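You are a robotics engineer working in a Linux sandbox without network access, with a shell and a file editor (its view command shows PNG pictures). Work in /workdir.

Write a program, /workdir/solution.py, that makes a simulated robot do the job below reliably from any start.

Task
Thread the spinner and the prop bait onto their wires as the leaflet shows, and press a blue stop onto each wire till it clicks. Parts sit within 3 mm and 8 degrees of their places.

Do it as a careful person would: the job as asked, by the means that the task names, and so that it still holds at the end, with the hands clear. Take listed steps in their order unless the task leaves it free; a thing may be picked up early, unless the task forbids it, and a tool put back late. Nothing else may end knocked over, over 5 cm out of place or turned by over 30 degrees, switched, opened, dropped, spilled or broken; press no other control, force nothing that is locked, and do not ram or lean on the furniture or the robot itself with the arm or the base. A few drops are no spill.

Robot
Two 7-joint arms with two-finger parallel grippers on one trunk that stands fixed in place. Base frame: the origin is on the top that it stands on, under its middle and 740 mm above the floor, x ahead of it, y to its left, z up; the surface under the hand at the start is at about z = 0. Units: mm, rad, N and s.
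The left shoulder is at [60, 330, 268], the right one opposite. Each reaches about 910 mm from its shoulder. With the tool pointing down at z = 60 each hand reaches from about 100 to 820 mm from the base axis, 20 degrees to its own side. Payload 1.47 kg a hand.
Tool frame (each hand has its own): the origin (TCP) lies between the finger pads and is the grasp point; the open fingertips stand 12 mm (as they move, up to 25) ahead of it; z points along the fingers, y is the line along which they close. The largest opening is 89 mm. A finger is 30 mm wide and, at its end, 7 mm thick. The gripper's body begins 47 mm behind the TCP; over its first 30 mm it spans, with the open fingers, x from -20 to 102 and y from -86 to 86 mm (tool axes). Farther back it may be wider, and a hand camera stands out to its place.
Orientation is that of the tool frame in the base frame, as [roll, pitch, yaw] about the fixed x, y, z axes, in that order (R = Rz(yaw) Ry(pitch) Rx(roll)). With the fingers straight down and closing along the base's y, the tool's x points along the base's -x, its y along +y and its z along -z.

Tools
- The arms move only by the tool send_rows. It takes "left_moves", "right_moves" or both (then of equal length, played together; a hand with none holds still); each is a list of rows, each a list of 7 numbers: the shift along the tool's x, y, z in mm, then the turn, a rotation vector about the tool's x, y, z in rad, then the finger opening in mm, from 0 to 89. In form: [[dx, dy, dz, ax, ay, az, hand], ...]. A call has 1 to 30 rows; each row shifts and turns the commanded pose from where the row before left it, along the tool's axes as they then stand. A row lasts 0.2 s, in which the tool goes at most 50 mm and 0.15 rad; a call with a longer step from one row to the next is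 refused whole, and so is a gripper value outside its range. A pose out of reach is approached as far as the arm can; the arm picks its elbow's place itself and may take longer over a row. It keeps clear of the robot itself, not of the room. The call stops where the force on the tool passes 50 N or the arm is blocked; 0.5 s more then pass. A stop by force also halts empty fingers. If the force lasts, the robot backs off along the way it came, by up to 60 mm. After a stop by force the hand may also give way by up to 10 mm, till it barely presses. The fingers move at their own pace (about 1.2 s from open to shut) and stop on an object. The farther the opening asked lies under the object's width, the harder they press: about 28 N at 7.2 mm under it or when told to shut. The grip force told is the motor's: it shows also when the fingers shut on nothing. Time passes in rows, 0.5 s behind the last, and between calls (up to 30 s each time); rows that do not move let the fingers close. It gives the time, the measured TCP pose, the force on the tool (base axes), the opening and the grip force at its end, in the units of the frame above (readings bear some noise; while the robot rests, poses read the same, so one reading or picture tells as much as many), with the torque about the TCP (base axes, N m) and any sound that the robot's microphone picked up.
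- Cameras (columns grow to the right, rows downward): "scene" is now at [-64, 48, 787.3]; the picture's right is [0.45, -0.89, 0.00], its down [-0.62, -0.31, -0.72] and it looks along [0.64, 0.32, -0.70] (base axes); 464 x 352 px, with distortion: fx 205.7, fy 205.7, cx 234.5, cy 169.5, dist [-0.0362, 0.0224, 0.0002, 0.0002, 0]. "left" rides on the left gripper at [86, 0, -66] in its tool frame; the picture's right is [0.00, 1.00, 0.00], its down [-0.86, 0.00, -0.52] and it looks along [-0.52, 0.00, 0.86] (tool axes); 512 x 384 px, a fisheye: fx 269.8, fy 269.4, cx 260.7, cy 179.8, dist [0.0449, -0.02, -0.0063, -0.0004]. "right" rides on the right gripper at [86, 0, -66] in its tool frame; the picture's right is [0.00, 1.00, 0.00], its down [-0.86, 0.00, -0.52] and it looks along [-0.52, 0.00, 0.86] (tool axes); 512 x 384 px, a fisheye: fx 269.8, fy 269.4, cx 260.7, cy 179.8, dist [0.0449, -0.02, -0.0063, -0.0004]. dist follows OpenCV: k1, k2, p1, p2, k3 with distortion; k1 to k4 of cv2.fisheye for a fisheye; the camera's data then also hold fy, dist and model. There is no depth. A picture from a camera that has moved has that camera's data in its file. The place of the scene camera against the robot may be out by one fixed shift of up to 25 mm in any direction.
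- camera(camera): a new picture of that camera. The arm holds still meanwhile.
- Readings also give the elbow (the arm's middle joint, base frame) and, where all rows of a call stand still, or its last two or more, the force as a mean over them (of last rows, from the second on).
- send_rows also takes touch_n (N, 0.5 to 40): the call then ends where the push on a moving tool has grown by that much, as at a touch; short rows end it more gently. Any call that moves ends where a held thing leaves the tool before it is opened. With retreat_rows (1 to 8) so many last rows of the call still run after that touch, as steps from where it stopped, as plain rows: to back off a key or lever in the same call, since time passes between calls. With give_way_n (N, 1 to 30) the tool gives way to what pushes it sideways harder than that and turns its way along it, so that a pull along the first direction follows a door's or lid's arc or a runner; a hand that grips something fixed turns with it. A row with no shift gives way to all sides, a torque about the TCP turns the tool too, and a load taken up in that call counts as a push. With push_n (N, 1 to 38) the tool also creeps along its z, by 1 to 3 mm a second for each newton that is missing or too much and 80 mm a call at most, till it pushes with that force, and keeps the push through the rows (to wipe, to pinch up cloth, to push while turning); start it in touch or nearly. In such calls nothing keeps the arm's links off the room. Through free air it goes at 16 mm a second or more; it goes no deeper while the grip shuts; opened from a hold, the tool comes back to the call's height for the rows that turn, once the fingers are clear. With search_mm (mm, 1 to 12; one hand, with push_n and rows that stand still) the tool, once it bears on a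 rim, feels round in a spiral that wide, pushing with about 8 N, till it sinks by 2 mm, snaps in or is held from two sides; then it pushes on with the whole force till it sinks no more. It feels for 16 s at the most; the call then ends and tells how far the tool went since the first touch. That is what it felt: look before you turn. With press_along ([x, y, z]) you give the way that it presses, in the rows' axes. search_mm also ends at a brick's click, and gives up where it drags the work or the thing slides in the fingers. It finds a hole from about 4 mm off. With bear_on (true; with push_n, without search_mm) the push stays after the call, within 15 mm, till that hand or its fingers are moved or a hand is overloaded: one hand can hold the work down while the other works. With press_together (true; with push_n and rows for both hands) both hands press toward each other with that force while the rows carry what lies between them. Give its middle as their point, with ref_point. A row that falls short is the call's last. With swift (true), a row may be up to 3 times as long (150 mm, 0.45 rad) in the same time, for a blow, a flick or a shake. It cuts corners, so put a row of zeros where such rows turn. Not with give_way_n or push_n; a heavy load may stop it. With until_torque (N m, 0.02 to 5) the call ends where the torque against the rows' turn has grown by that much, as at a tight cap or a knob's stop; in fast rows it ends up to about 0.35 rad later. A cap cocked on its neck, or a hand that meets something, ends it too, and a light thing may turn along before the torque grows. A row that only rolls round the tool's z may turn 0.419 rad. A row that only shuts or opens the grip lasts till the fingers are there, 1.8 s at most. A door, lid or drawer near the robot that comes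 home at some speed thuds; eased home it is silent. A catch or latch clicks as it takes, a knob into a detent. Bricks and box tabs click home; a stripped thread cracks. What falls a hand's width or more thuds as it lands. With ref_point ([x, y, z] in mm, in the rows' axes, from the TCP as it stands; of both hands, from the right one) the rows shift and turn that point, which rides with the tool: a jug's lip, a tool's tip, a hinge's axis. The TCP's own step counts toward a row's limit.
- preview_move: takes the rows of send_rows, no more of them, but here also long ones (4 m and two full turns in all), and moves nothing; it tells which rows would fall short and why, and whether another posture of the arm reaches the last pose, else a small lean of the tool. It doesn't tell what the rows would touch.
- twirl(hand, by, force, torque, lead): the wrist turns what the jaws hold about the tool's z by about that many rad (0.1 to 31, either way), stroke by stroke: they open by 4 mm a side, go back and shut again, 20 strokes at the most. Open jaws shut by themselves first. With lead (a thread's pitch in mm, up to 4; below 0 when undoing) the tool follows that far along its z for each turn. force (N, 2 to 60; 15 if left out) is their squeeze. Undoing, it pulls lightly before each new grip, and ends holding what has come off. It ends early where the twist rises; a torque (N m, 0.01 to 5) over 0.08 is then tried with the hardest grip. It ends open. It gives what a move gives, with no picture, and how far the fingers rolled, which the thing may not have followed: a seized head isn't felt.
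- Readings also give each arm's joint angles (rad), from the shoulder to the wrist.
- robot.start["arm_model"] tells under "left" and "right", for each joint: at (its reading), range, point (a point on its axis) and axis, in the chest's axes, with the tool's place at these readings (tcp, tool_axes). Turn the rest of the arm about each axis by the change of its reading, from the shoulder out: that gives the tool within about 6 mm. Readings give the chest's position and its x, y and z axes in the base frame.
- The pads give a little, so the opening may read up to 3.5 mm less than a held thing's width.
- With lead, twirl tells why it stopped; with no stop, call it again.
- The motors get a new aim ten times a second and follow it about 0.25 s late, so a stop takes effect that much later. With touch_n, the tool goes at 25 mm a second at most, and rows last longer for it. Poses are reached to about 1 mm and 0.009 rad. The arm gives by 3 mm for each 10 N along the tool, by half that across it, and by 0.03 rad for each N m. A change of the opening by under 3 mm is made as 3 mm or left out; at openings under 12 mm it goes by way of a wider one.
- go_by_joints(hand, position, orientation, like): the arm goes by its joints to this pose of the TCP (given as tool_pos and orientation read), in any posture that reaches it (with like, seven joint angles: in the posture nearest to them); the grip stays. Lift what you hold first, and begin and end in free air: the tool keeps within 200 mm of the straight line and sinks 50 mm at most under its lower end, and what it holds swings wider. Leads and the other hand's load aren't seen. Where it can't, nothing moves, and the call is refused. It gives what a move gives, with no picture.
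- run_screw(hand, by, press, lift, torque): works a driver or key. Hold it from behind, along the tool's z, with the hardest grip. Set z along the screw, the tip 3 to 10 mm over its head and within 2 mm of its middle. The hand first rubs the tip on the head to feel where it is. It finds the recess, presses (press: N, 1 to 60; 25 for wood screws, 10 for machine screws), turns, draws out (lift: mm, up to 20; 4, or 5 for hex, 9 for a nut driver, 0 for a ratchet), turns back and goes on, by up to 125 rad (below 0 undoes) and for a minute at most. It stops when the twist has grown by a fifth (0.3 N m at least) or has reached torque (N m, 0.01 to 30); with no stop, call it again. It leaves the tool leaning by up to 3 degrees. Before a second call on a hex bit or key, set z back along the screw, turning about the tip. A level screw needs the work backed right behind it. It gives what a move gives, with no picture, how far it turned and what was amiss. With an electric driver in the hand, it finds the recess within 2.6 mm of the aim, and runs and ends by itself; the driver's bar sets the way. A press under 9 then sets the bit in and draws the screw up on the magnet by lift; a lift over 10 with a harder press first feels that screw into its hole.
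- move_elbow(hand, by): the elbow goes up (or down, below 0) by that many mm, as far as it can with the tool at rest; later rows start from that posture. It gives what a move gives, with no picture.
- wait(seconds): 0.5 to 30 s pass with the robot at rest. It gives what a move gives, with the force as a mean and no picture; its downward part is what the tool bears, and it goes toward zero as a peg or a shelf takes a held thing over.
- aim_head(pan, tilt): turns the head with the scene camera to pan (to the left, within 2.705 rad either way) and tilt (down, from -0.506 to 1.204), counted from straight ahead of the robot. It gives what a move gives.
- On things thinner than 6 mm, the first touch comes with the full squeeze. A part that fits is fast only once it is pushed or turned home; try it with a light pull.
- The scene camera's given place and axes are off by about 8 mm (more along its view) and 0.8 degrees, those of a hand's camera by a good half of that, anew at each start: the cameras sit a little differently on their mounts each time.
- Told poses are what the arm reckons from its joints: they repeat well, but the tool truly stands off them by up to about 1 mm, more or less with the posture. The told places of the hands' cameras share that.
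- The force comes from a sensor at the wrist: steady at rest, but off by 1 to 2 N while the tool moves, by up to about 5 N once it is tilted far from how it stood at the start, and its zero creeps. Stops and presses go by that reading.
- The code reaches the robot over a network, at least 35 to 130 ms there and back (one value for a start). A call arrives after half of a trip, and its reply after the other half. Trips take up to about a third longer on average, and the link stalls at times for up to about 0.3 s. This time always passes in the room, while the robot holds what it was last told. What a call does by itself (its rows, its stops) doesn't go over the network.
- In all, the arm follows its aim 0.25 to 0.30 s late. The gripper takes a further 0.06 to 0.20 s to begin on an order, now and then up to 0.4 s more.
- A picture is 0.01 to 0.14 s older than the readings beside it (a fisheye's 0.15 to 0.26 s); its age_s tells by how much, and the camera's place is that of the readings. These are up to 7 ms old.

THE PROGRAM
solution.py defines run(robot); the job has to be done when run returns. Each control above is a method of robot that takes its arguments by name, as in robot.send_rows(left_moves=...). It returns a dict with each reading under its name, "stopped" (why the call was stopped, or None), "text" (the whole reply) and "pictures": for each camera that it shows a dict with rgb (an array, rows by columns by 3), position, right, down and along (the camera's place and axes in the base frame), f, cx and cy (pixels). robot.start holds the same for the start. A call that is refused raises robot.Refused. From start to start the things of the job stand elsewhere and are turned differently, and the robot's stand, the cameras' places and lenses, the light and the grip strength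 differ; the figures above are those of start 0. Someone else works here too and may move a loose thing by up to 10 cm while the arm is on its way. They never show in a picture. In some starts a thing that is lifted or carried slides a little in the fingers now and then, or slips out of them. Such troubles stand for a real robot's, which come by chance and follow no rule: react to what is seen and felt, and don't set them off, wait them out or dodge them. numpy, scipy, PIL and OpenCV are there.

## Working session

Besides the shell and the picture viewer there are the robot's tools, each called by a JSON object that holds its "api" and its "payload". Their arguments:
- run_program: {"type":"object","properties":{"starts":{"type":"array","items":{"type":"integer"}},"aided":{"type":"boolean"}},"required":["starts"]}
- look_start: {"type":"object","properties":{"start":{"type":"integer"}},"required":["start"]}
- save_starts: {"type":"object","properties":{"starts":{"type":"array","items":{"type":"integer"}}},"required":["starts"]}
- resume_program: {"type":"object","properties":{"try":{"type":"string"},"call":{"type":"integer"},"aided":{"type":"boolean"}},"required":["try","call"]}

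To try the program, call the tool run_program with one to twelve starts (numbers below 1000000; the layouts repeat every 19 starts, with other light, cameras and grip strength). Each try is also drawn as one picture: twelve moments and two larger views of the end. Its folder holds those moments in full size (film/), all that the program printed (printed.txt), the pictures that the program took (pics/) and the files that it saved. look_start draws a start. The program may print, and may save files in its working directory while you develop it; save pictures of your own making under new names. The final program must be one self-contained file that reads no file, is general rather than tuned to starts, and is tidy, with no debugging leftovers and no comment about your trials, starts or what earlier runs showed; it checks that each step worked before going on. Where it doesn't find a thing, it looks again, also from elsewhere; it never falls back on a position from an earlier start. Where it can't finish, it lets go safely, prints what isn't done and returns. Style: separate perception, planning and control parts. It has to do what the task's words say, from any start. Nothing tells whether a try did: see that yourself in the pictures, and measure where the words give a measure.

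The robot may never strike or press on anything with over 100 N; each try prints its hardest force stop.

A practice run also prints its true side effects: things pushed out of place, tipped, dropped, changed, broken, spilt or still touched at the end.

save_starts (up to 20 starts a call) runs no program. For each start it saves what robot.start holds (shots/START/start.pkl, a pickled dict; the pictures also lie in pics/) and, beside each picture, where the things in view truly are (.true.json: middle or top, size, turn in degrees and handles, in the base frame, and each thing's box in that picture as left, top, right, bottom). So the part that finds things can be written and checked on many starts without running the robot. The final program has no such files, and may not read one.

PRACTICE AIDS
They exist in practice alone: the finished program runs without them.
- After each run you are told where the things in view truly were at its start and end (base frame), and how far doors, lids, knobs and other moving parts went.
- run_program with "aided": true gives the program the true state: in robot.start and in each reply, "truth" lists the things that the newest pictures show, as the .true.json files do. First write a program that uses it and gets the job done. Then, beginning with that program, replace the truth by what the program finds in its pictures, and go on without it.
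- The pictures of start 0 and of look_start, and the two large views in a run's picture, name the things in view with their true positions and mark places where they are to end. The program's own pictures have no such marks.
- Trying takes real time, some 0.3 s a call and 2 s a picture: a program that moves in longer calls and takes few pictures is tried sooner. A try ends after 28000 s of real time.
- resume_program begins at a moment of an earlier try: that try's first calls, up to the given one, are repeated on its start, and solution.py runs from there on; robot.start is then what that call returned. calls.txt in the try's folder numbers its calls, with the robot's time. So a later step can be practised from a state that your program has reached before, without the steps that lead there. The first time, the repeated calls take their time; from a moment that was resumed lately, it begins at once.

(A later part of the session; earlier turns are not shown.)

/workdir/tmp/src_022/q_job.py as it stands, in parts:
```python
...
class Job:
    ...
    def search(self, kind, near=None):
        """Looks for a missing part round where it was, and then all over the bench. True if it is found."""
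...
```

```bash
cd /workdir; cat dev.py hooks.py solution.py rl.py view.py tmp/ed.py tmp/blk.sh tmp/ev.sh tmp/drops.py tmp/refu.py tmp/calls.py tmp/pl1.py tmp/mc.py
```

```text
"""development helpers: loads the sources into one namespace"""
import glob,pickle,json,os,sys,time
for _f in sorted(glob.glob('/workdir/src/*.py'))+['/workdir/hooks.py']:
    exec(compile(open(_f).read(),_f,'exec'))
def load(f): return pickle.load(open(f,'rb'))
CAMERA_PLACE=CAMERA_MOUNT.p
"""development hooks: DBG lines in the sources are stripped from the final file"""
np.set_printoptions(precision=1,suppress=True,linewidth=220)
CALLS=[]; LOG=[]; VIEWS=[]; STATE={}
def DBG(*a):
    LOG.append(' '.join(str(x) for x in a))
    if STATE.get('file'): STATE['file'].write(f"[{STATE.get('calls',0)}] "+LOG[-1]+'\n'); STATE['file'].flush()
    elif STATE.get('echo'): print(LOG[-1])
def DBG_VIEW(v):
    VIEWS.append(dict(pic=v.picture,tool=(v.tool.p,v.tool.R),opening=v.opening,mount=(v.eye.mount.p,v.eye.mount.R),gains=v.eye.gains,truth=STATE.get('truth'),call=STATE.get('calls')))
    DBG('view',len(VIEWS)-1)
def DBG_SCENE(job):
    s=job.scene; m=CAMERA_MOUNT.inverse()@job.arm.eye.mount
    DBG('mount',m.p,rotvec_of(m.R)*1000,'holder',s.holder.pose.p,round(math.degrees(s.holder.yaw),1),'boards',len(s.boards),s.other_board is not None,s.leaflet is not None)
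    DBG([(p.kind.name,p.middle.round().tolist(),round(p.axis[2].item(),1)) for p in s.loose])
def DBG_GRASP(job,part,g):
    if g is None: DBG('no grasp',part.middle,part.axis); return
    DBG('grasp',part.middle,'az',round(math.degrees(azimuth_of(facing(g.tool)))),'lean',round(math.degrees(math.asin(g.tool.R[2,0]))),'Lt',round(math.degrees(angle_between(g.held.R[:,2],-UP))),'pad',g.pad,'z',round(g.held.local(g.pad)[2]),'' if g.threads else 'SHIFT','op',g.opening,g.posture)
def DBG_TRUTH(job,kind,held,wire): pass
class Spy:
    def __init__(s,r): s._r=r; s.start=r.start; s.Refused=r.Refused
    def __getattr__(s,n):
        f=getattr(s._r,n)
        def g(**k):
            try: r=f(**k)
            except s.Refused as e: DBG('REFUSED',n,e); raise
            STATE['calls']=STATE.get('calls',0)+1
            CALLS.append((n,k,{a:b for a,b in r.items() if a not in('pictures','truth','arm_model')}))
            if n=='camera': STATE['truth']=r.get('truth')
            return r
        return g
def dev_run(robot,main):
    STATE['file']=open('dbg.txt','w'); t=time.time(); DBG(os.getcwd())
    if os.path.exists('/workdir/tmp/INJECT'): with_drops(float(open('/workdir/tmp/INJECT').read()))
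    try: main(Spy(robot))
    finally:
        DBG('real time',round(time.time()-t)); pickle.dump(VIEWS,open('views.pkl','wb')); pickle.dump(CALLS,open('calls.pkl','wb'))
def DBG_SLIDE(kind,slides,score):
    i=score.argmax(); far=np.abs(slides-slides[i])>1.6; STATE['slide']=(slides,score)
    DBG('in hand',round(slides[i],1),'score',round(score[i]),'next',round(score[far].max()))
def with_drops(chance):
    """practice: lets parts fall on purpose, and goes on after a step that fails"""
    import traceback,random
    take,do_step=Job.take,Job.do_step; rng=random.Random(); plan={}
    def take2(self,part,grasp):
        ok=take(self,part,grasp)
        if ok and plan.pop('due',False): plan['in']=rng.choice([0,1,1,1,2,2,2,3,3,4,5,6,7,8])
        return ok
    def wrapped(f):
        def g(self,*a,**k):
            if self.held_width and 'in' in plan:
                plan['in']-=1
                if plan['in']<0:
                    del plan['in']; DBG('INJECT',self.pose.p); w=self.held_width
                    self._note(self.robot.send_rows(left_moves=[[0.]*6+[w+10.]])); self._note(self.robot.send_rows(left_moves=[[0.]*7]))
            return f(self,*a,**k)
        return g
    def do2(self,kind,wire):
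        plan.clear(); plan['due']=rng.random()<(0.9 if kind.winged else chance)
        try: do_step(self,kind,wire)
        except Exception as e:
            DBG('FAILED STEP',kind.name,repr(e) if isinstance(e,Unfinished) else traceback.format_exc()); plan.clear(); self.wind_up()
    Job.take,Job.do_step,Arm.move,Arm.swing=take2,do2,wrapped(Arm.move),wrapped(Arm.swing)
exec(open('/workdir/dev.py').read())
_main=run
def run(robot): dev_run(robot,_main)
"""replays: views of a run"""
exec(open('/workdir/view.py').read())
np.set_printoptions(precision=2,suppress=True,linewidth=200)
def rviews(run):
    L=load(f'/workdir/runs/{run}/views.pkl'); e=L[-1]; eye=Eye(Pose(*e['mount']),e['gains']); V=[]
    for e in L:
        v=View(e['pic'],Pose(*e['tool']),e['opening'],eye); v.truth=e['truth']; v.call=e['call']; V.append(v)
    return V
def kin(s):
    d=load(f'/workdir/shots/{s%19}/start.pkl'); return Kinematics(d['arm_model']['left'],Pose(np.array(d['chest position']),np.array(d['chest axes']).T))
def crop(im,c,r):
    return cv2.getRectSubPix(im.astype(np.float32),(2*r,2*r),(float(c[0]),float(c[1])))
def rscene(run,V=None):
    V=V or rviews(run); f=f'/workdir/runs/{run}/scene.pkl'
    sc=find_scene(V[:8],[]); sc.loose=find_parts([k for k,w in STEPS],V[:8],sc); sc.mark_out(); return sc
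exec(open('/workdir/dev.py').read())
def tile(ims,cols,sc=1.0,labels=None,out='/workdir/tmp/a.png',interp=cv2.INTER_CUBIC):
    ims=[np.dstack([i]*3) if i.ndim==2 else i for i in ims]
    ims=[cv2.resize(np.ascontiguousarray(np.clip(i,0,255).astype(np.uint8)),None,fx=sc,fy=sc,interpolation=interp) if sc!=1 else np.clip(i,0,255).astype(np.uint8) for i in ims]
    h=max(i.shape[0] for i in ims);w=max(i.shape[1] for i in ims); rows=(len(ims)+cols-1)//cols
    M=np.zeros((rows*h,cols*w,3),np.uint8)
    for k,i in enumerate(ims):
        M[k//cols*h:k//cols*h+i.shape[0],k%cols*w:k%cols*w+i.shape[1]]=i
        if labels: cv2.putText(M,str(labels[k]),(k%cols*w+3,k//cols*h+13),0,0.42,(255,255,0),1)
    cv2.imwrite(out,M[...,::-1])
class Ed:
    def __init__(s,p): s.p='/workdir/src/'+p if '/' not in p else p; s.s=open(s.p).read()
    def rep(s,a,b):
        assert s.s.count(a)==1,(a,s.s.count(a)); s.s=s.s.replace(a,b); return s
    def between(s,a,b,new):
        assert s.s.count(a)==1,(a,s.s.count(a)); i=s.s.index(a); j=s.s.index(b,i); s.s=s.s[:i]+new+s.s[j:]; return s
    def __enter__(s): return s
    def __exit__(s,t,*a):
        if t is None: open(s.p,'w').write(s.s)
#!/bin/bash
# blk.sh RUN stepnumber(1..) [maxlines]
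awk -v n=$2 '/=====/{k++} k==n' runs/$1/dbg.txt | grep -vE "^\[[0-9]+\] (view|support|posture drift|settled|  feel|holder \[ ?-?0\.)" | cut -c1-${4:-190} | head -${3:-60}
#!/bin/bash
# notable events of runs
for r in "$@"; do echo "### $r"; grep -E "=====|SLIP|MISSED|touched|no route|no grasp|refused|REFUSED|swing off|STOPPED|short|wriggled|look for|set down|SHIFT|enter False|real time|turning|turned" runs/$r/dbg.txt | awk '{ if ($2=="=====") {h=$0; next} if (h!="") {print h; h=""} print }' | cut -c1-170; done
"""for each drop: where it was let go, where the part came to rest, how the step ended"""
exec(open('/workdir/rl.py').read()); import re
NAME={'propeller':'lure propeller','skirt':'lure skirt','striped body':'striped lure body','head':'lure head','stop':'wire stop'}
for run in sys.argv[1:]:
    L=open(f'runs/{run}/dbg.txt').read().split('\n'); VV=load(f'runs/{run}/views.pkl'); steps=[i for i,l in enumerate(L) if '=====' in l]+[len(L)]
    for a,b in zip(steps,steps[1:]):
        blk=L[a:b]; name=re.search(r'===== (.*) (spinner|prop bait) [\d.]+$',blk[0]).group(1); out=[]; inj=False
        for i,l in enumerate(blk):
            if 'INJECT' in l: inj=True
            if 'SLIPPED' in l:
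                p=np.array(re.search(r'SLIPPED \S+ \[(.*?)\]',l).group(1).split(),float); call=int(l[1:l.index(']')])
                before=[t for v in VV if v['call']<call for t in v['truth'] or [] if t['name']==NAME.get(name,name)][-12:]
                vs=[v for v in VV if v['call']>call][:11]; T=[t for v in vs for t in v['truth'] or [] if t['name']==NAME.get(name,name) and t['centre'][2]<42 and all(norm(np.subtract(t['centre'],u['centre']))>2 for u in before)]
                t=T[0] if T else None
                out.append(f"{'inj' if inj else 'NAT'}@{call} {p.round().astype(int).tolist()}->"+(f"{np.round(t['centre']).astype(int).tolist()} d={round(norm((np.array(t['centre'])-p)[:2]))} tilt {t.get('tilt')}" if t else '?')); inj=False
        f=[l for l in blk if 'FAILED' in l]
        if out or f: print(run[4:],name,'|',' ; '.join(out),'|',f[0][f[0].index('FAILED')+12:][:90] if f else 'ok',b-a)
exec(open('/workdir/rl.py').read()); import re
A=[];R=[]
def feats(K,q0,q1):
    q=np.linspace(q0,q1,21); P,ax,p,Rm=K.chain(q); d=K.dexterity(q)
    dev=segment_distance(p,p[:1],p[-1:]).max(); 
    return dict(d0=d[0],d1=d[-1],dmin=d.min(),dq=np.abs(q1-q0).max(),dev=dev,sink=min(p[0,2],p[-1,2])-p[:,2].min(),dist=norm(p[-1]-p[0]))
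for run in sorted(glob.glob('runs/02[12]_start*')):
    s=int(run.split('start')[1]); K=kin(s); C=load(f'{run}/calls.pkl')
    for i in range(1,len(C)): C[i]=(C[i][0],C[i][1],{**C[i-1][2],**C[i][2]})
    for i,(n,k,r) in enumerate(C):
        if n=='go_by_joints':
            q0=np.array(C[i-1][2]['left_joint angles']); f=feats(K,q0,np.array(k['like'])); f['t']=r['time']-C[i-1][2]['time']; f['off']=np.abs(np.array(r['left_joint angles'])-k['like']).max(); A.append(f)
    seen=set()
    for l in open(f'{run}/dbg.txt'):
        if '] refused' in l:
            call=int(l[1:l.index(']')]); v=[np.array(x.split(),float) for x in re.findall(r'\[([^\]]*)\]',l)[1:]]; q0=np.array(C[call-1][2]['left_joint angles'])
            if call in seen: continue
            seen.add(call); f=feats(K,q0,v[1]); print(run[5:],call,q0.round(1),v[1],{a:round(float(b),2) for a,b in f.items()},'elbow',np.round(C[call-1][2]['left_elbow']))
print(len(A))
for k in A[0]: print(k,np.percentile([f[k] for f in A],[0,1,5,50,95,99,100]))
for lo,hi in ((0,30),(30,60),(60,80),(80,150),(150,300)): print(lo,hi,np.percentile([f['t'] for f in A if lo<=f['dist']<hi],[5,25,50]))
import pickle,sys,numpy as np
np.set_printoptions(precision=1,suppress=True,linewidth=200)
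C=pickle.load(open(f'/workdir/runs/{sys.argv[1]}/calls.pkl','rb'))
for i in range(int(sys.argv[2])-1,int(sys.argv[3])):
    n,k,r=C[i]
    a={x:y for x,y in k.items() if x not in('left_moves','hand','camera','orientation')}
    if 'like' in a: a={x:np.array(y) for x,y in a.items()}
    m=k.get('left_moves')
    print(i+1,n,(len(m),np.array(m)[:,:3].sum(0),round(m[-1][6],1)) if m else '',a or '','t',r.get('time'),np.array(r.get('left_tool_pos',0)),np.array(r.get('left_joint angles',0)),'op',r.get('left_opening'),r.get('left_grip_force'),(r.get('stopped') or '')[:60], r.get('heard') or '')
    if len(sys.argv)>4: print('   ',r['text'][:int(sys.argv[4])].replace('\n',' | '))
exec(open('/workdir/rl.py').read()); np.set_printoptions(precision=1)
deg=lambda a:round(math.degrees(a))
for run in sys.argv[1:]:
    s=int(run.split('start')[1]); sc=rscene(run); K=kin(s); q=np.array(load(f'shots/{s%19}/start.pkl')['left_joint angles']); STATE['echo']=1
    q=K.solve(raised(K.pose(q)).p,K.pose(q).R,q)[0][0]; SB=Setbacks()
    print('start',s,deg(sc.holder.yaw))
    for kind,wire in STEPS:
        p=[p for p in sc.loose if p.kind is kind][0]; t0=time.time(); P=Planner(K,sc,q,SB,p); g=P.grasp(p,wire); print('%14s'%kind.name,end=' '); DBG_GRASP(None,p,g); sc.loose.remove(p); yaw=0
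        if g:
            r=P.route(g.posture,math.inf); t1=time.time(); q=g.posture; P=Planner(K,sc,q,SB); th,c=P.threading(g,wire); r2=P.route(th.stroke.posture,70); yaw=th.yaw-sc.holder.yaw; print('        az',deg(azimuth_of(facing(th.stroke.lookouts[0]))),'yaw',deg(wrap(yaw)),'above seat',round(th.lowest-sc.seat(kind,wire)),round(c,1),th.stroke.posture,round(t1-t0,1),round(time.time()-t1,1),'hops',r is not None and len(r),r2 is not None and len(r2)); q=th.stroke.posture
        sc.stacks[wire].append(Part(kind,Pose(np.array([wire.offset,0,sc.seat(kind,wire)]),turn(UP*yaw))))
        if kind.yaw_period:
            a=wrap(yaw,kind.yaw_period); a=a if abs(a)>0.1 else 0.2; t0=time.time(); st=Planner(K,sc,q,SB,sc.stacks[wire][-1]).turning(sc.threaded([wire])[-1],-a)
            print('        turn',deg(-a),st and (deg(azimuth_of(facing(st.poses[0]))),deg(azimuth_of(facing(st.poses[-1]))),deg(lean_of(st.poses[0]))),round(time.time()-t0,1))
        if kind is STOP:
            st=Planner(K,sc,q,SB).pressing(wire); print('        press',st and (deg(azimuth_of(facing(st.poses[0]))),st.posture))
    STATE['echo']=0
exec(open('/workdir/rl.py').read()); np.set_printoptions(precision=1)
deg=lambda a:round(math.degrees(a))
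def scene_at(base,k):
    sc=replace(base,loose=list(base.loose),stacks={w:[] for w in WIRES})
    for kind,wire in STEPS[:k]:
        c=[p for p in sc.loose if p.kind is kind]
        if c: sc.loose.remove(c[0])
        sc.stack(wire,sc.seated(kind,wire,sc.holder.yaw))
    c=[p for p in sc.loose if p.kind is STEPS[k][0]]
    if c: sc.loose.remove(c[0])
    return sc
def rest(kind,way,yaw,xy,sc):
    R=turn(UP*yaw)@resting_axes(kind)[way][0]; p=Part(kind,Pose(np.array([*xy,0.0])-R@kind.middle*[1,1,0],R))
    return Part(kind,p.pose.shifted((sc.ground(p.middle)-p.skin[:,2].min())*UP))
def solve_part(K,sc,q,part,wire,depth=0):
    """chain of grasps; returns text, ok"""
    SB=Setbacks(); out=[]
    for i in range(3):
        sc2=replace(sc,loose=sc.loose+[part]); P=Planner(K,sc2,q,SB,part); g=P.grasp(part,wire)
        if g:
            r=P.route(g.posture,math.inf); P=Planner(K,sc,g.posture,SB); th,c=P.threading(g,wire); r2=P.route(th.stroke.posture,70)
            out.append(f'grasp lean {deg(lean_of(g.tool))} Lt {deg(angle_between(g.held.R[:,2],-UP))}'+(' NOROUTE1' if r is None else '')+(' NOROUTE2' if r2 is None else '')); return ' | '.join(out),r is not None and r2 is not None
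        g=P.shifting(part)
        if not g: return ' | '.join(out+['NO SHIFT']),False
        r=P.route(g.posture,math.inf); P=Planner(K,sc,g.posture,SB); st=P.setting_down(g)
        if not st: return ' | '.join(out+['NO SETDOWN']),False
        r2=P.route(st.posture,70); q=st.posture
        out.append(f'shift lean {deg(lean_of(g.tool))}'+(' NOROUTE1' if r is None else '')+(' NOROUTE2' if r2 is None else ''))
        part=Part(part.kind,st.poses[1]@g.held)
        if abs(part.axis[2])<0.75 and not part.kind.winged:
            a=unit(part.axis*[1,1,0]); R=turn_onto(part.axis,a)@part.pose.R; p=Part(part.kind,Pose(part.middle-R@part.kind.middle,R)); part=Part(p.kind,p.pose.shifted((sc.ground(p.middle)-p.skin[:,2].min())*UP))
    return ' | '.join(out+['LOOP']),False
if __name__=='__main__':
    seed=int(sys.argv[1]); rng=np.random.default_rng(seed); T=time.time(); S={}
    for run in sys.argv[3:]:
        s=int(run.split('start')[1]); K=kin(s); q=np.array(load(f'shots/{s%19}/start.pkl')['left_joint angles']); q=K.solve(raised(K.pose(q)).p,K.pose(q).R,q)[0][0]; S[run]=(rscene(run),K,q)
    while time.time()-T<float(sys.argv[2]):
        run=rng.choice(list(S)); base,K,q=S[run]; k=rng.integers(13); kind,wire=STEPS[k]; sc=scene_at(base,k)
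        ways=list(resting_axes(kind)); way=rng.choice(ways,p=None) if kind.winged else rng.choice(ways,p=[.15,.85] if len(ways)==2 else [.1,.8,.1])
        if kind.winged and way=='lying' and kind is PROPELLER and rng.random()<.5: way='standing'
        c=[p for p in base.loose if p.kind is kind]; o=c[0].middle[:2] if c and rng.random()<.6 else sc.holder.pose.p[:2]
        xy=o+rng.normal(0,55,2); yaw=rng.uniform(0,6.28); part=rest(kind,way,yaw,xy,sc)
        if cKDTree(sc.obstacles()).query(part.skin+[0,0,1.5])[0].min()<1.2: continue
        g=sc.ground(part.skin)
        if (g!=g[0]).mean()>0.2: continue
        t0=time.time(); txt,ok=solve_part(K,sc,q,part,wire); ob=sc.obstacles(); ob=ob[ob[:,2]>part.skin[:,2].min()+2]
        print('ok  ' if ok else 'FAIL',run,k,kind.name,way,np.round(xy,1).tolist(),round(yaw,2),'r',round(norm((part.middle-K.shoulder)[:2])),'near',round(cKDTree(ob).query(part.skin)[0].min(),1),'g',g[0],txt,round(time.time()-t0),flush=True)
```

View /workdir/start0/pics/000_scene.png

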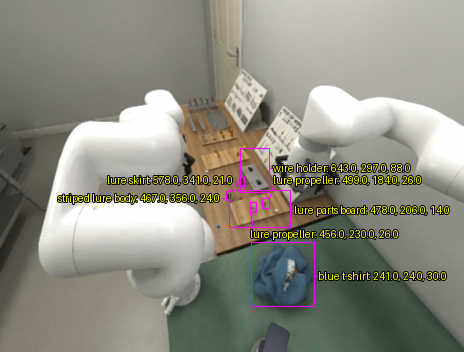

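```bash
cd /workdir; rm -f tmp/INJECT; grep -n "=====" runs/022_start13/dbg.txt; cat tmp/nat.py; tmp/blk.sh 022_start13 3 40
```

```text
28:[28] ===== propeller prop bait 35.0
78:[121] ===== skirt spinner 194.2
105:[161] ===== white bead prop bait 271.0
175:[301] ===== bullet weight spinner 476.2
201:[340] ===== striped body prop bait 534.3
260:[472] ===== red bead spinner 734.0
288:[517] ===== red bead prop bait 800.6
322:[554] ===== spinner blade spinner 859.0
483:[895] ===== head prop bait 1370.8
509:[934] ===== white bead spinner 1426.7
588:[1140] ===== propeller prop bait 1746.4
623:[1183] ===== stop spinner 1808.4
674:[1242] ===== stop prop bait 1891.8
exec(open('/workdir/rl.py').read()); import re
tot=0
for run in sorted(glob.glob('runs/02*_start*')):
    if not os.path.exists(run+'/calls.pkl'): continue
    L=open(f'{run}/dbg.txt').read().split('\n'); C=load(f'{run}/calls.pkl'); c0=None; inj=False; n=0; out=[]
    for l in L:
        if not l.startswith('['): continue
        call=int(l[1:l.index(']')])
        if '=====' in l: name=l.split('===== ')[1][:12]
        if '] closed' in l: c0=call; inj=False; n+=1
        if 'INJECT' in l: inj=True
        if 'SLIPPED' in l and not inj:
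            a,b=C[c0-1][2],C[call-1][2]; out.append(f"   {name} after {b['time']-a['time']:.1f}s calls {call-c0} {C[call-1][0]} z {b['left_tool_pos'][2]:.0f} from {norm(np.subtract(a['left_tool_pos'],b['left_tool_pos'])[:2]):.0f} op {b['left_opening']}")
    print(run,n,'lifts'); print('\n'.join(out)) if out else 0
[161] ===== white bead prop bait 271.0
[161] grasp [671.1 232.9   7. ] az 6 lean 46 Lt 46 pad [-11.3   0.   21.2] z 7  op 28.2 [-0.6  0.1  0.8  2.1 -1.   0.3  1.1]
[168] again white bead [672.  233.2   7.4] [-0.  0.  1.] 1.05 [0.92] 2
[173] closed 12.9 [ 0.3 -0.5  0.8]
[175] in hand -0.0 score 68 next 49
[175] thread plan 25 165 59.882352941176464 [ 0.2 -0.5 -0.1  2.7 -1.   0.5  1.4]
[183] in hand -0.2 score 181 next 132
[183] holder [-1.2 -0.3  0. ] -0.0
[183] INJECT [529.7 226.  222.6]
[184] heard thud
[185] SLIPPED 0.0 [529.7 225.7 222.5] None
[204] look for white bead [(array([582.6, 243.3,   7. ]), array([-0., -0.,  1.]))]
[204] no grasp [582.6 243.3   7. ] [-0. -0.  1.]
[241] again white bead [582.3 242.4   8.4] [ 1.   0.2 -0. ] 1.01 [0.85] 6
[241] grasp [582.3 242.4   7.4] az -50 lean 0 Lt 93 pad [-9.3  0.  19.3] z 7 SHIFT op 31.114159470723237 [ 0.1  0.2  0.1  1.7 -0.   1.3 -0.7]
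[248] again white bead [582.2 242.4   8.3] [ 1.   0.2 -0. ] 1.01 [0.87] 8
[253] closed 17.1 [ 0.1 -0.3  0.4]
[255] in hand 0.4 score 117 next 76
[262] set down [506.8 439.4   6.5] [ 0.9  0.5 -0. ]
[264] grasp [501.8 361.8   7. ] az -26 lean 46 Lt 46 pad [-11.3   0.   21.2] z 7  op 28.2 [-0.2 -0.5 -0.   2.6  1.   0.5 -1.4]
[272] again white bead [502.5 361.5   7.6] [0. 0. 1.] 1.04 [0.89] 2
[276] closed 13.2 [-0.4 -0.   0.5]
[278] in hand 2.0 score 66 next 41
[278] thread plan -22 150 59.882352941176464 [-0.5 -0.4  0.3  2.5  1.2  0.6 -1.5]
[284] in hand -0.2 score 167 next 114
[288]   stopped at 173.3 [-1.1  0.   1. ]
[289]   stopped at 172.8 [-0.6 -0.1  0.3]
[290]   wriggled to 170.3 [-0.9  0.   0.6]
[291] enter True [ -1.3   0.5 -13.4] [-0.1  0.1  0.4]
[295] seated 11.7 [-0.4  0.3  0.4]
[301] on wire white bead -146
[301] shows 80 1.0 0.79
```

```bash
cd /workdir; python tmp/calls.py 022_start13 302 340 | cut -c1-175
```

```text
302 send_rows (2, array([ 34.2,   0. , -33.1]), 28.2)  t 479.6 [484.2 288.  269.4] [-0.4 -0.6  0.4  2.7  1.2  0.5 -1.2] op 28.0 0.0  
303 go_by_joints  {'position': array([554.3, 453.8, 270. ]), 'like': array([-0.6, -0.1,  0.1,  2.2,  1.1,  1. , -1.8])} t 481.1 [554.2 454.5 269.8] [-0.6 -0.1  0.   2.2  1.1  
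304 go_by_joints  {'position': array([624.3, 619.5, 270. ]), 'like': array([-0.7,  0.5, -0.1,  1.4,  0.9,  1.4, -1.8])} t 483.0 [624.2 619.7 270. ] [-0.7  0.5 -0.1  1.4  0.9  
305 send_rows (1, array([0., 0., 0.]), 28.0)  t 483.9 [624.3 619.4 270.4] [-0.7  0.5 -0.1  1.4  0.9  1.4 -1.8] op 28.0 0.0  
306 send_rows (9, array([-170.9,    0. ,   88.6]), 28.0)  t 486.3 [588.3 660.3  85.3] [-0.8  0.8 -0.1  1.5  0.9  1.2 -2.2] op 28.0 0.2  
307 camera   t None 0 0 op None None  
308 send_rows (4, array([27.4,  0. , 50. ]), 28.0)  t 487.8 [624.7 618.8  70.4] [-0.7  0.8 -0.   1.5  1.   1.1 -2.1] op 28.0 0.0  
309 camera   t None 0 0 op None None  
310 send_rows (1, array([ 0.7, -0.6,  0.7]), 28.0)  t 490.8 [626.1 618.4  70.5] [-0.7  0.8 -0.   1.5  1.   1.1 -2.1] op 28.0 0.0  
311 send_rows (4, array([-8.8,  0. ,  8.5]), 28.0)  t 492.3 [625.4 619.1  57.9] [-0.7  0.8 -0.   1.5  1.   1.1 -2.2] op 28.0 0.0  
312 send_rows (8, array([-20.5,  -0. ,  19.8]), 28.0) {'touch_n': 4} t 494.5 [625.3 618.6  29.5] [-0.7  0.9 -0.   1.5  1.   1.1 -2.2] op 28.0 0.1  
313 send_rows (1, array([0., 0., 0.]), 0.0)  t 495.9 [625.3 618.5  29.6] [-0.7  0.9 -0.   1.5  1.   1.1 -2.2] op 13.7 28.6  
314 send_rows (8, array([ 29.3,   0. , -28.3]), 0.0)  t 498.1 [625.7 618.7  69.9] [-0.7  0.8 -0.   1.5  1.   1.1 -2.1] op 13.7 28.1  
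315 camera   t None 0 0 op None None  
316 send_rows (7, array([ 143.5,    0. , -138.6]), 0.0)  t 500.7 [624.7 619.2 269.3] [-0.7  0.5 -0.   1.4  0.8  1.4 -1.8] op 13.7 28.0  
317 go_by_joints  {'position': array([614.3, 561.4, 270. ]), 'like': array([-0.8,  0.3,  0.2,  1.8,  1. ,  1.1, -1.9])} t 502.1 [614.6 560.8 270.2] [-0.8  0.3  0.1  1.8  1.   
318 go_by_joints  {'position': array([604.2, 503.5, 270. ]), 'like': array([-0.9,  0.2,  0.3,  2. ,  1.2,  1. , -1.9])} t 503.1 [604.  503.2 270.1] [-0.9  0.2  0.3  2.   1.2  
319 go_by_joints  {'position': array([594.1, 445.7, 270. ]), 'like': array([-1. , -0. ,  0.5,  2.2,  1.3,  0.9, -1.9])} t 504.2 [593.9 445.8 269.8] [-0.8 -0.   0.4  2.2  1.3  
320 go_by_joints  {'position': array([584. , 387.9, 270. ]), 'like': array([-1. , -0.2,  0.7,  2.3,  1.4,  0.7, -1.7])} t 505.4 [583.8 387.7 269.9] [-1.  -0.2  0.7  2.3  1.4  
321 go_by_joints  {'position': array([573.9, 330. , 270. ]), 'like': array([-1.1, -0.5,  1. ,  2.4,  1.4,  0.6, -1.3])} t 506.6 [573.8 330.2 269.5] [-1.  -0.4  1.   2.4  1.4  
322 send_rows (4, array([-34.8,   0. ,  33.6]), 0.0)  t 508.0 [573.8 329.9 222. ] [-1.  -0.3  1.1  2.4  1.5  0.3 -1.5] op 13.7 28.2  
323 camera   t None 0 0 op None None  
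324 send_rows (6, array([   0., -100.,    0.]), 0.0)  t 510.0 [598.9 427.3 221.7] [-1.1 -0.   0.9  2.3  1.3  0.4 -1.6] op 13.7 28.3  
325 camera   t None 0 0 op None None  
326 send_rows (5, array([48.4, 50.3, 50.1]), 0.0)  t 511.9 [653.7 360.2 221.5] [-1.   0.2  1.   2.2  1.   0.1 -1.2] op 13.7 28.0  
327 send_rows (5, array([-15.1,   0. ,  14.6]), 0.0)  t 513.5 [653.3 360.5 200.5] [-1.   0.3  1.   2.2  1.  -0.  -1.3] op 13.7 27.5  
328 send_rows (3, array([ 0.3, -0.5,  0.2]), 0.0)  t 514.7 [654.2 360.9 200.5] [-1.   0.3  1.   2.2  1.  -0.  -1.3] op 13.7 27.9  
329 send_rows (23, array([-16.5,   0. ,  15.9]), 0.0) {'touch_n': 6, 'give_way_n': 1} t 518.5 [653.9 361.2 188.8] [-1.   0.3  1.   2.2  1.  -0.1 -1.3] op 13.7 27.4 stopped in 
330 send_rows (12, array([-8.1, -0. ,  7.8]), 0.0) {'touch_n': 6, 'give_way_n': 1} t 521.5 [653.7 361.2 177.6] [-1.   0.4  1.1  2.2  1.  -0.1 -1.4] op 13.7 28.3  
331 send_rows (2, array([0., 0., 0.]), 0.0)  t 522.5 [653.7 361.2 177.8] [-1.   0.4  1.1  2.2  1.  -0.1 -1.4] op 13.7 28.5  
332 send_rows (5, array([0. , 2.4, 0. ]), 0.0)  t 524.1 [653.3 360.8 177.9] [-1.   0.4  1.1  2.2  1.  -0.1 -1.4] op 13.7 28.0  
333 send_rows (3, array([ 0. , -2.4,  0. ]), 0.0)  t 525.4 [653.3 360.9 177.7] [-1.   0.4  1.1  2.2  1.  -0.1 -1.4] op 13.7 28.2  
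334 send_rows (9, array([-25.7,  -0.1,  24.8]), 0.0) {'touch_n': 6, 'give_way_n': 1} t 527.8 [653.3 360.9 141.5] [-1.   0.6  1.1  2.2  0.9 -0.3 -1.4] op 13.7 27.5  
335 send_rows (1, array([0., 0., 0.]), 28.0)  t 529.0 [653.3 360.9 141.5] [-1.   0.6  1.1  2.2  0.9 -0.3 -1.4] op 27.7 0.0  
336 send_rows (6, array([ 57.6,   0.2, -55.6]), 28.0)  t 530.8 [652.9 361.8 222.1] [-1.   0.2  1.   2.2  0.9  0.1 -1.2] op 27.7 0.1  
337 send_rows (5, array([-48.2,  49.5, -49.8]), 28.0)  t 532.4 [573.9 330.1 222. ] [-1.1 -0.3  1.1  2.4  1.5  0.4 -1.5] op 27.7 0.0  
338 camera   t None 0 0 op None None  
339 send_rows (6, array([   0., -100.,    0.]), 28.0)  t 534.3 [598.7 427.9 222.1] [-1.2 -0.   1.   2.3  1.3  0.4 -1.6] op 27.7 0.0  
340 camera   t None 0 0 op None None  
```

```bash
cd /workdir; grep -hE "\] holder " runs/02*/dbg.txt | python -c "
import sys,re,numpy as np
d=[]
for l in sys.stdin:
    m=re.search(r'holder \[(.*?)\] (\S+)',l)
    if m: d.append([*map(float,m.group(1).split()[:2]),float(m.group(2))])
    else: d.append([np.nan]*3)
d=np.array(d); r=np.hypot(d[:,0],d[:,1]); print(len(d),np.isnan(r).sum(),np.nanpercentile(r,[50,90,99,100]),np.nanmax(abs(d[:,2])))
"; python tmp/nat.py; grep -c "enter True" runs/02[12]*/dbg.txt | awk -F: '{s+=$2} END{print s}';  grep -c "enter False" runs/02[12]*/dbg.txt | awk -F: '{s+=$2} END{print s}'; ls runs/022_start13; grep -iE "someone|moved" -r runs/022_start*/*.txt | head -5
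```

```text
613 31 [4.12310563e-01 6.86947462e+02 7.21639758e+02 7.44258127e+02] 145.7
runs/020_start3 0 lifts
runs/021_start0 13 lifts
runs/021_start1 15 lifts
   stop spinner after 4.8s calls 3 send_rows z 270 from 1 op 0.0
   stop prop ba after 6.9s calls 4 go_by_joints z 270 from 8 op 0.0
runs/021_start12 23 lifts
   stop prop ba after 32.1s calls 27 go_by_joints z 272 from 218 op 0.0
   stop prop ba after 124.0s calls 105 send_rows z 271 from 164 op 0.0
   stop prop ba after 58.4s calls 52 go_by_joints z 271 from 149 op 0.0
runs/021_start4 16 lifts
   red bead pro after 6.7s calls 4 go_by_joints z 270 from 243 op 0.0
runs/021_start6 15 lifts
   striped body after 4.6s calls 3 send_rows z 228 from 1 op 0.0
runs/021_start7 1 lifts
runs/022_start10 20 lifts
runs/022_start11 19 lifts
   stop prop ba after 4.0s calls 3 send_rows z 160 from 1 op 0.0
runs/022_start12 20 lifts
   white bead p after 14.0s calls 10 send_rows z 49 from 379 op 0.0
   bullet weigh after 1.6s calls 1 send_rows z 67 from 0 op 0.0
runs/022_start13 21 lifts
runs/022_start16 26 lifts
   skirt spinne after 4.2s calls 3 send_rows z 191 from 1 op 0.0
   red bead pro after 11.1s calls 9 send_rows z 223 from 114 op 0.0
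runs/022_start17 25 lifts
runs/022_start7 19 lifts
runs/022_start8 17 lifts
   striped body after 16.6s calls 12 send_rows z 227 from 115 op 0.0
153
79
calls.pkl
calls.txt
dbg.txt
film
film.png
pics
printed.txt
solution.py
views.pkl
runs/022_start10/dbg.txt:[179] REFUSED go_by_joints it found no way there; nothing moved
runs/022_start10/dbg.txt:[179] REFUSED go_by_joints it found no way there; nothing moved
runs/022_start10/dbg.txt:[179] REFUSED go_by_joints it found no way there; nothing moved
runs/022_start10/dbg.txt:[325] REFUSED go_by_joints it found no way there; nothing moved
runs/022_start10/dbg.txt:[325] REFUSED go_by_joints it found no way there; nothing moved
```

```bash
cd /workdir; grep -E "^\[[0-9]+\] holder \[" runs/02*/dbg.txt | python -c "
import sys,re,numpy as np
d=[]
for l in sys.stdin:
    m=re.search(r'holder \[(.*?)\] (\S+)',l)
    v=[*map(float,m.group(1).split()[:2]),float(m.group(2))]; d.append(v)
    if np.hypot(*v[:2])>3 or abs(v[2])>2: print(l.strip())
d=np.array(d); r=np.hypot(d[:,0],d[:,1]); print(len(d),np.nanpercentile(r,[50,90,99,100]),np.nanmax(abs(d[:,2])))
"; for r in runs/022*; do echo -n "$r: "; grep -E "=====|enter|seated" $r/dbg.txt | awk '{ if ($2=="=====") printf " | %s ", substr($3,1,4); else if ($2=="enter") printf "%s", substr($3,1,1); else printf "s" }'; echo; done
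```

```text
runs/022_start13/dbg.txt:[792] holder [ 3.3 -2.1  0. ] 1.2
516 [0.36055513 0.80622577 1.48508819 3.91152144] 1.2
runs/022_start10:  | prop Ts | skir Ts | whit Ts | bull Ts | stri  | red Ts | red Ts | spin Ts | head Ts | whit Ts | prop Ts | stop Ts | stop Ts
runs/022_start11:  | prop Ts | skir Ts | whit Ts | bull Ts | stri Ts | red Ts | red Ts | spin Ts | head Ts | whit Ts | prop  | stop Ts | stop Ts
runs/022_start12:  | prop Ts | skir Ts | whit Ts | bull Ts | stri Ts | red Ts | red Ts | spin  | head Ts | whit FTs | prop  | stop Ts | stop Ts
runs/022_start13:  | prop Ts | skir Ts | whit Ts | bull Ts | stri Ts | red Ts | red Ts | spin FTs | head Ts | whit Ts | prop Ts | stop Ts | stop Ts
runs/022_start16:  | prop Ts | skir FFFTs | whit Ts | bull Ts | stri Ts | red  | red Ts | spin Ts | head  | whit Ts | prop  | stop Ts | stop Ts
runs/022_start17:  | prop Ts | skir  | whit Ts | bull  | stri Ts | red Ts | red Ts | spin T | head FFFFFFFFFFFFFFFFFFFFFFFFFFFFFFFFFFFFFFFFFFFFFFFFFFFFFFTFFFFFFFFFFFFFFFFFTs | whit  | prop  | stop Ts | stop Ts
runs/022_start7:  | prop Ts | skir  | whit Ts | bull Ts | stri Ts | red Ts | red Ts | spin  | head Ts | whit Ts | prop Ts | stop Ts | stop Ts
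runs/022_start8:  | prop FTs | skir FFTs | whit Ts | bull Ts | stri Ts | red Ts | red Ts | spin  | head Ts | whit Ts | prop  | stop Ts | stop 
```

```bash
cd /workdir; python tmp/drops.py 022_start17; tmp/blk.sh 022_start17 8 30 150; tmp/blk.sh 022_start17 9 42 150
```

```text
start17 propeller | inj@55 [665, 304, 223]->[668, 305, 6] d=3 tilt 0 | ok 49
start17 skirt | inj@135 [484, 318, 246]->[400, 181, 21] d=160 tilt 99 | skirt Unfinished('the part could not be brought onto its wire') 207
start17 white bead | inj@723 [630, 236, 271]->[652, 208, 7] d=36 tilt 180 | ok 51
start17 bullet weight | inj@810 [593, 502, 270]->[471, 423, -733] d=145 tilt 90 | bullet weight Unfinished('the part was not found') 156
start17 red bead | inj@1048 [737, 347, 271]->[718, 359, 7] d=23 tilt 93 | ok 67
start17 red bead | inj@1216 [507, 404, 320]->[506, 264, 7] d=141 tilt 93 | ok 67
start17 spinner blade | inj@1354 [569, 326, 176]->? | ok 68
start17 head | inj@1464 [462, 461, 269]->[520, 291, 11] d=180 tilt 100 | ok 594
start17 white bead |  | white bead Unfinished('the hand finds no way to take the part') 11
start17 propeller | inj@2466 [408, 229, 269]->[209, 424, -734] d=278 tilt 180 | propeller Unfinished('the hand finds no way to take the part') 57
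[1328] ===== spinner blade spinner 2028.0
[1328] grasp [552.3 474.9   6.9] az -75 lean 25 Lt 46 pad [-8.9  0.  18.8] z 6  op 24.5 [-0.5  0.2  0.1  1.7  0.4  1.3 -1.9]
[1336] again spinner blade [552.1 475.5   4.8] [ 0.2 -0.4  0.9] 1.03 [0.87] 2
[1340] closed 10.4 [-0.1  0.1  0.7]
[1342] in hand -0.0 score 157 next 70
[1342] thread plan -32 105 54.0 [-0.5 -0.3  0.2  2.4  1.1  0.8 -1.6]
[1349] in hand -0.2 score 390 next 242
[1352] enter True [  0.2  -0.  -14.6] [-0.1 -0.5  0.2]
[1352] INJECT [569.1 326.2 176.2]
[1354] SLIPPED 1.5 [569.  325.9 176. ] None
[1369] on wire spinner blade 148
[1369] shows 236 0.94 1.37
[1369] askew 104.5
[1380] turning -32 -58 46
[1389]   holds 10.4 [-1.3 -2.5  0.5]
[1390]   turned (1.1959237099906401, 0.033824093322729266) [-0.7 -1.3  0.2]
[1397] on wire spinner blade 121
[1397] shows 131 0.95 1.36
[1397] askew 78.1
[1409] turning 122 43 30
[1416]   holds 10.4 [ 0.1 -0.5  0.4]
[1417]   turned (4.404361269167496, 0.4576224265126947) [0.5 0.3 0.5]
[1424] on wire spinner blade 71
[1424] shows 152 0.81 1.34
[1424] askew 27.4
[1432] turning 71 43 30
[1439]   holds 10.4 [-0.2 -0.3  0.8]
[1440]   turned (1.373945034814526, 0.004811997504575805) [0.9 0.1 0.1]
[1447] on wire spinner blade 45
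[1447] shows 148 0.82 1.56
[1447] ===== head prop bait 2206.8
[1447] grasp [470.4 462.5  12.5] az 3 lean 46 Lt 46 pad [-9.1  0.  19. ] z 10  op 39.2 [-0.9 -0.3  0.1  2.4 -2.1 -0.6  1.7]
[1455] again head [470.1 461.7  13.3] [-0. -0.  1.] 1.08 [0.92] 2
[1459] closed 25.3 [-0.3 -0.3 -0.7]
[1461] in hand -0.2 score 173 next 110
[1461] thread plan 85 -180 128.0 [ 0.3  0.3  0.   1.7 -0.8  1.5  2. ]
[1462] REFUSED go_by_joints it found no way there; nothing moved
[1462] refused [548.5 365.6 270. ] [ 0.1 -0.2  0.2  2.4 -1.3  0.9  2.2] [-0.8 -0.3  0.1  2.4 -2.1 -0.6  1.7]
[1462] INJECT [463.1 461.4 269.2]
[1463] heard thud
[1464] SLIPPED 0.0 [462.5 461.2 269.1] None
[1479] look for head [(array([518.1, 290.4,  12.5]), array([-0.,  0.,  1.]))]
[1479] grasp [518.1 290.4  12.5] az 40 lean 46 Lt 46 pad [-9.1  0.  19. ] z 10  op 39.2 [ 0.1 -0.3  0.2  2.5 -0.9  0.8  1.6]
[1487] again head [519.  289.6  12.1] [-0.  0.  1.] 0.98 [0.85] 2
[1491] closed 23.6 [-0.2 -0.  -0.5]
[1493] in hand 1.6 score 103 next 83
[1493] thread plan 20 0 128.0 [ 1.1 -0.3 -1.   2.3 -1.3  0.6  1.4]
[1500] in hand -0.0 score 195 next 164
[1503]   stopped at 174.9 [-0.6 -0.7  1.7]
[1504]   stopped at 174.9 [-1.  -0.4  2.1]
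[1504] enter False [ 0.2  0.2 -1.1] [-1.  -0.4  2.1]
[1505] thread plan 21 0 128.0 [ 1.1 -0.3 -1.   2.3 -1.3  0.6  1.4]
[1509] in hand -0.2 score 197 next 163
[1513]   stopped at 174.9 [-0.7 -0.4  2.1]
[1514]   stopped at 174.9 [-0.6 -0.3  2.1]
[1514] enter False [-0.6 -0.3 -1.1] [-0.6 -0.3  2.1]
[1518]   stopped at 175.3 [-1.  -0.4  1.8]
[1519]   stopped at 175.3 [-0.9 -0.3  2.1]
[1519] enter False [ 2.4  1.  -0.7] [-0.9 -0.3  2.1]
[1524]   stopped at 175.2 [-0.6 -0.4  2. ]
[1525]   stopped at 175.2 [-0.6 -0.2  1.7]
[1525] enter False [-2.3 -0.5 -0.8] [-0.6 -0.2  1.7]
[1526] thread plan 21 0 128.0 [ 1.1 -0.3 -1.   2.3 -1.3  0.6  1.4]
[1530] in hand -0.4 score 197 next 180
[1534]   stopped at 174.9 [-0.8 -0.3  1.9]
[1535]   stopped at 174.9 [-0.8 -0.1  2. ]
[1535] enter False [-0.9  2.9 -1.1] [-0.8 -0.1  2. ]
[1541]   stopped at 175.0 [-0.9 -0.6  1.8]
[1542]   stopped at 175.0 [-0.9 -0.6  2. ]
[1542] enter False [ 1.3 -2.3 -1. ] [-0.9 -0.6  2. ]
[1548]   stopped at 175.0 [-0.4 -0.2  1.2]
[1549]   stopped at 175.0 [-0.4 -0.6  1.3]
```

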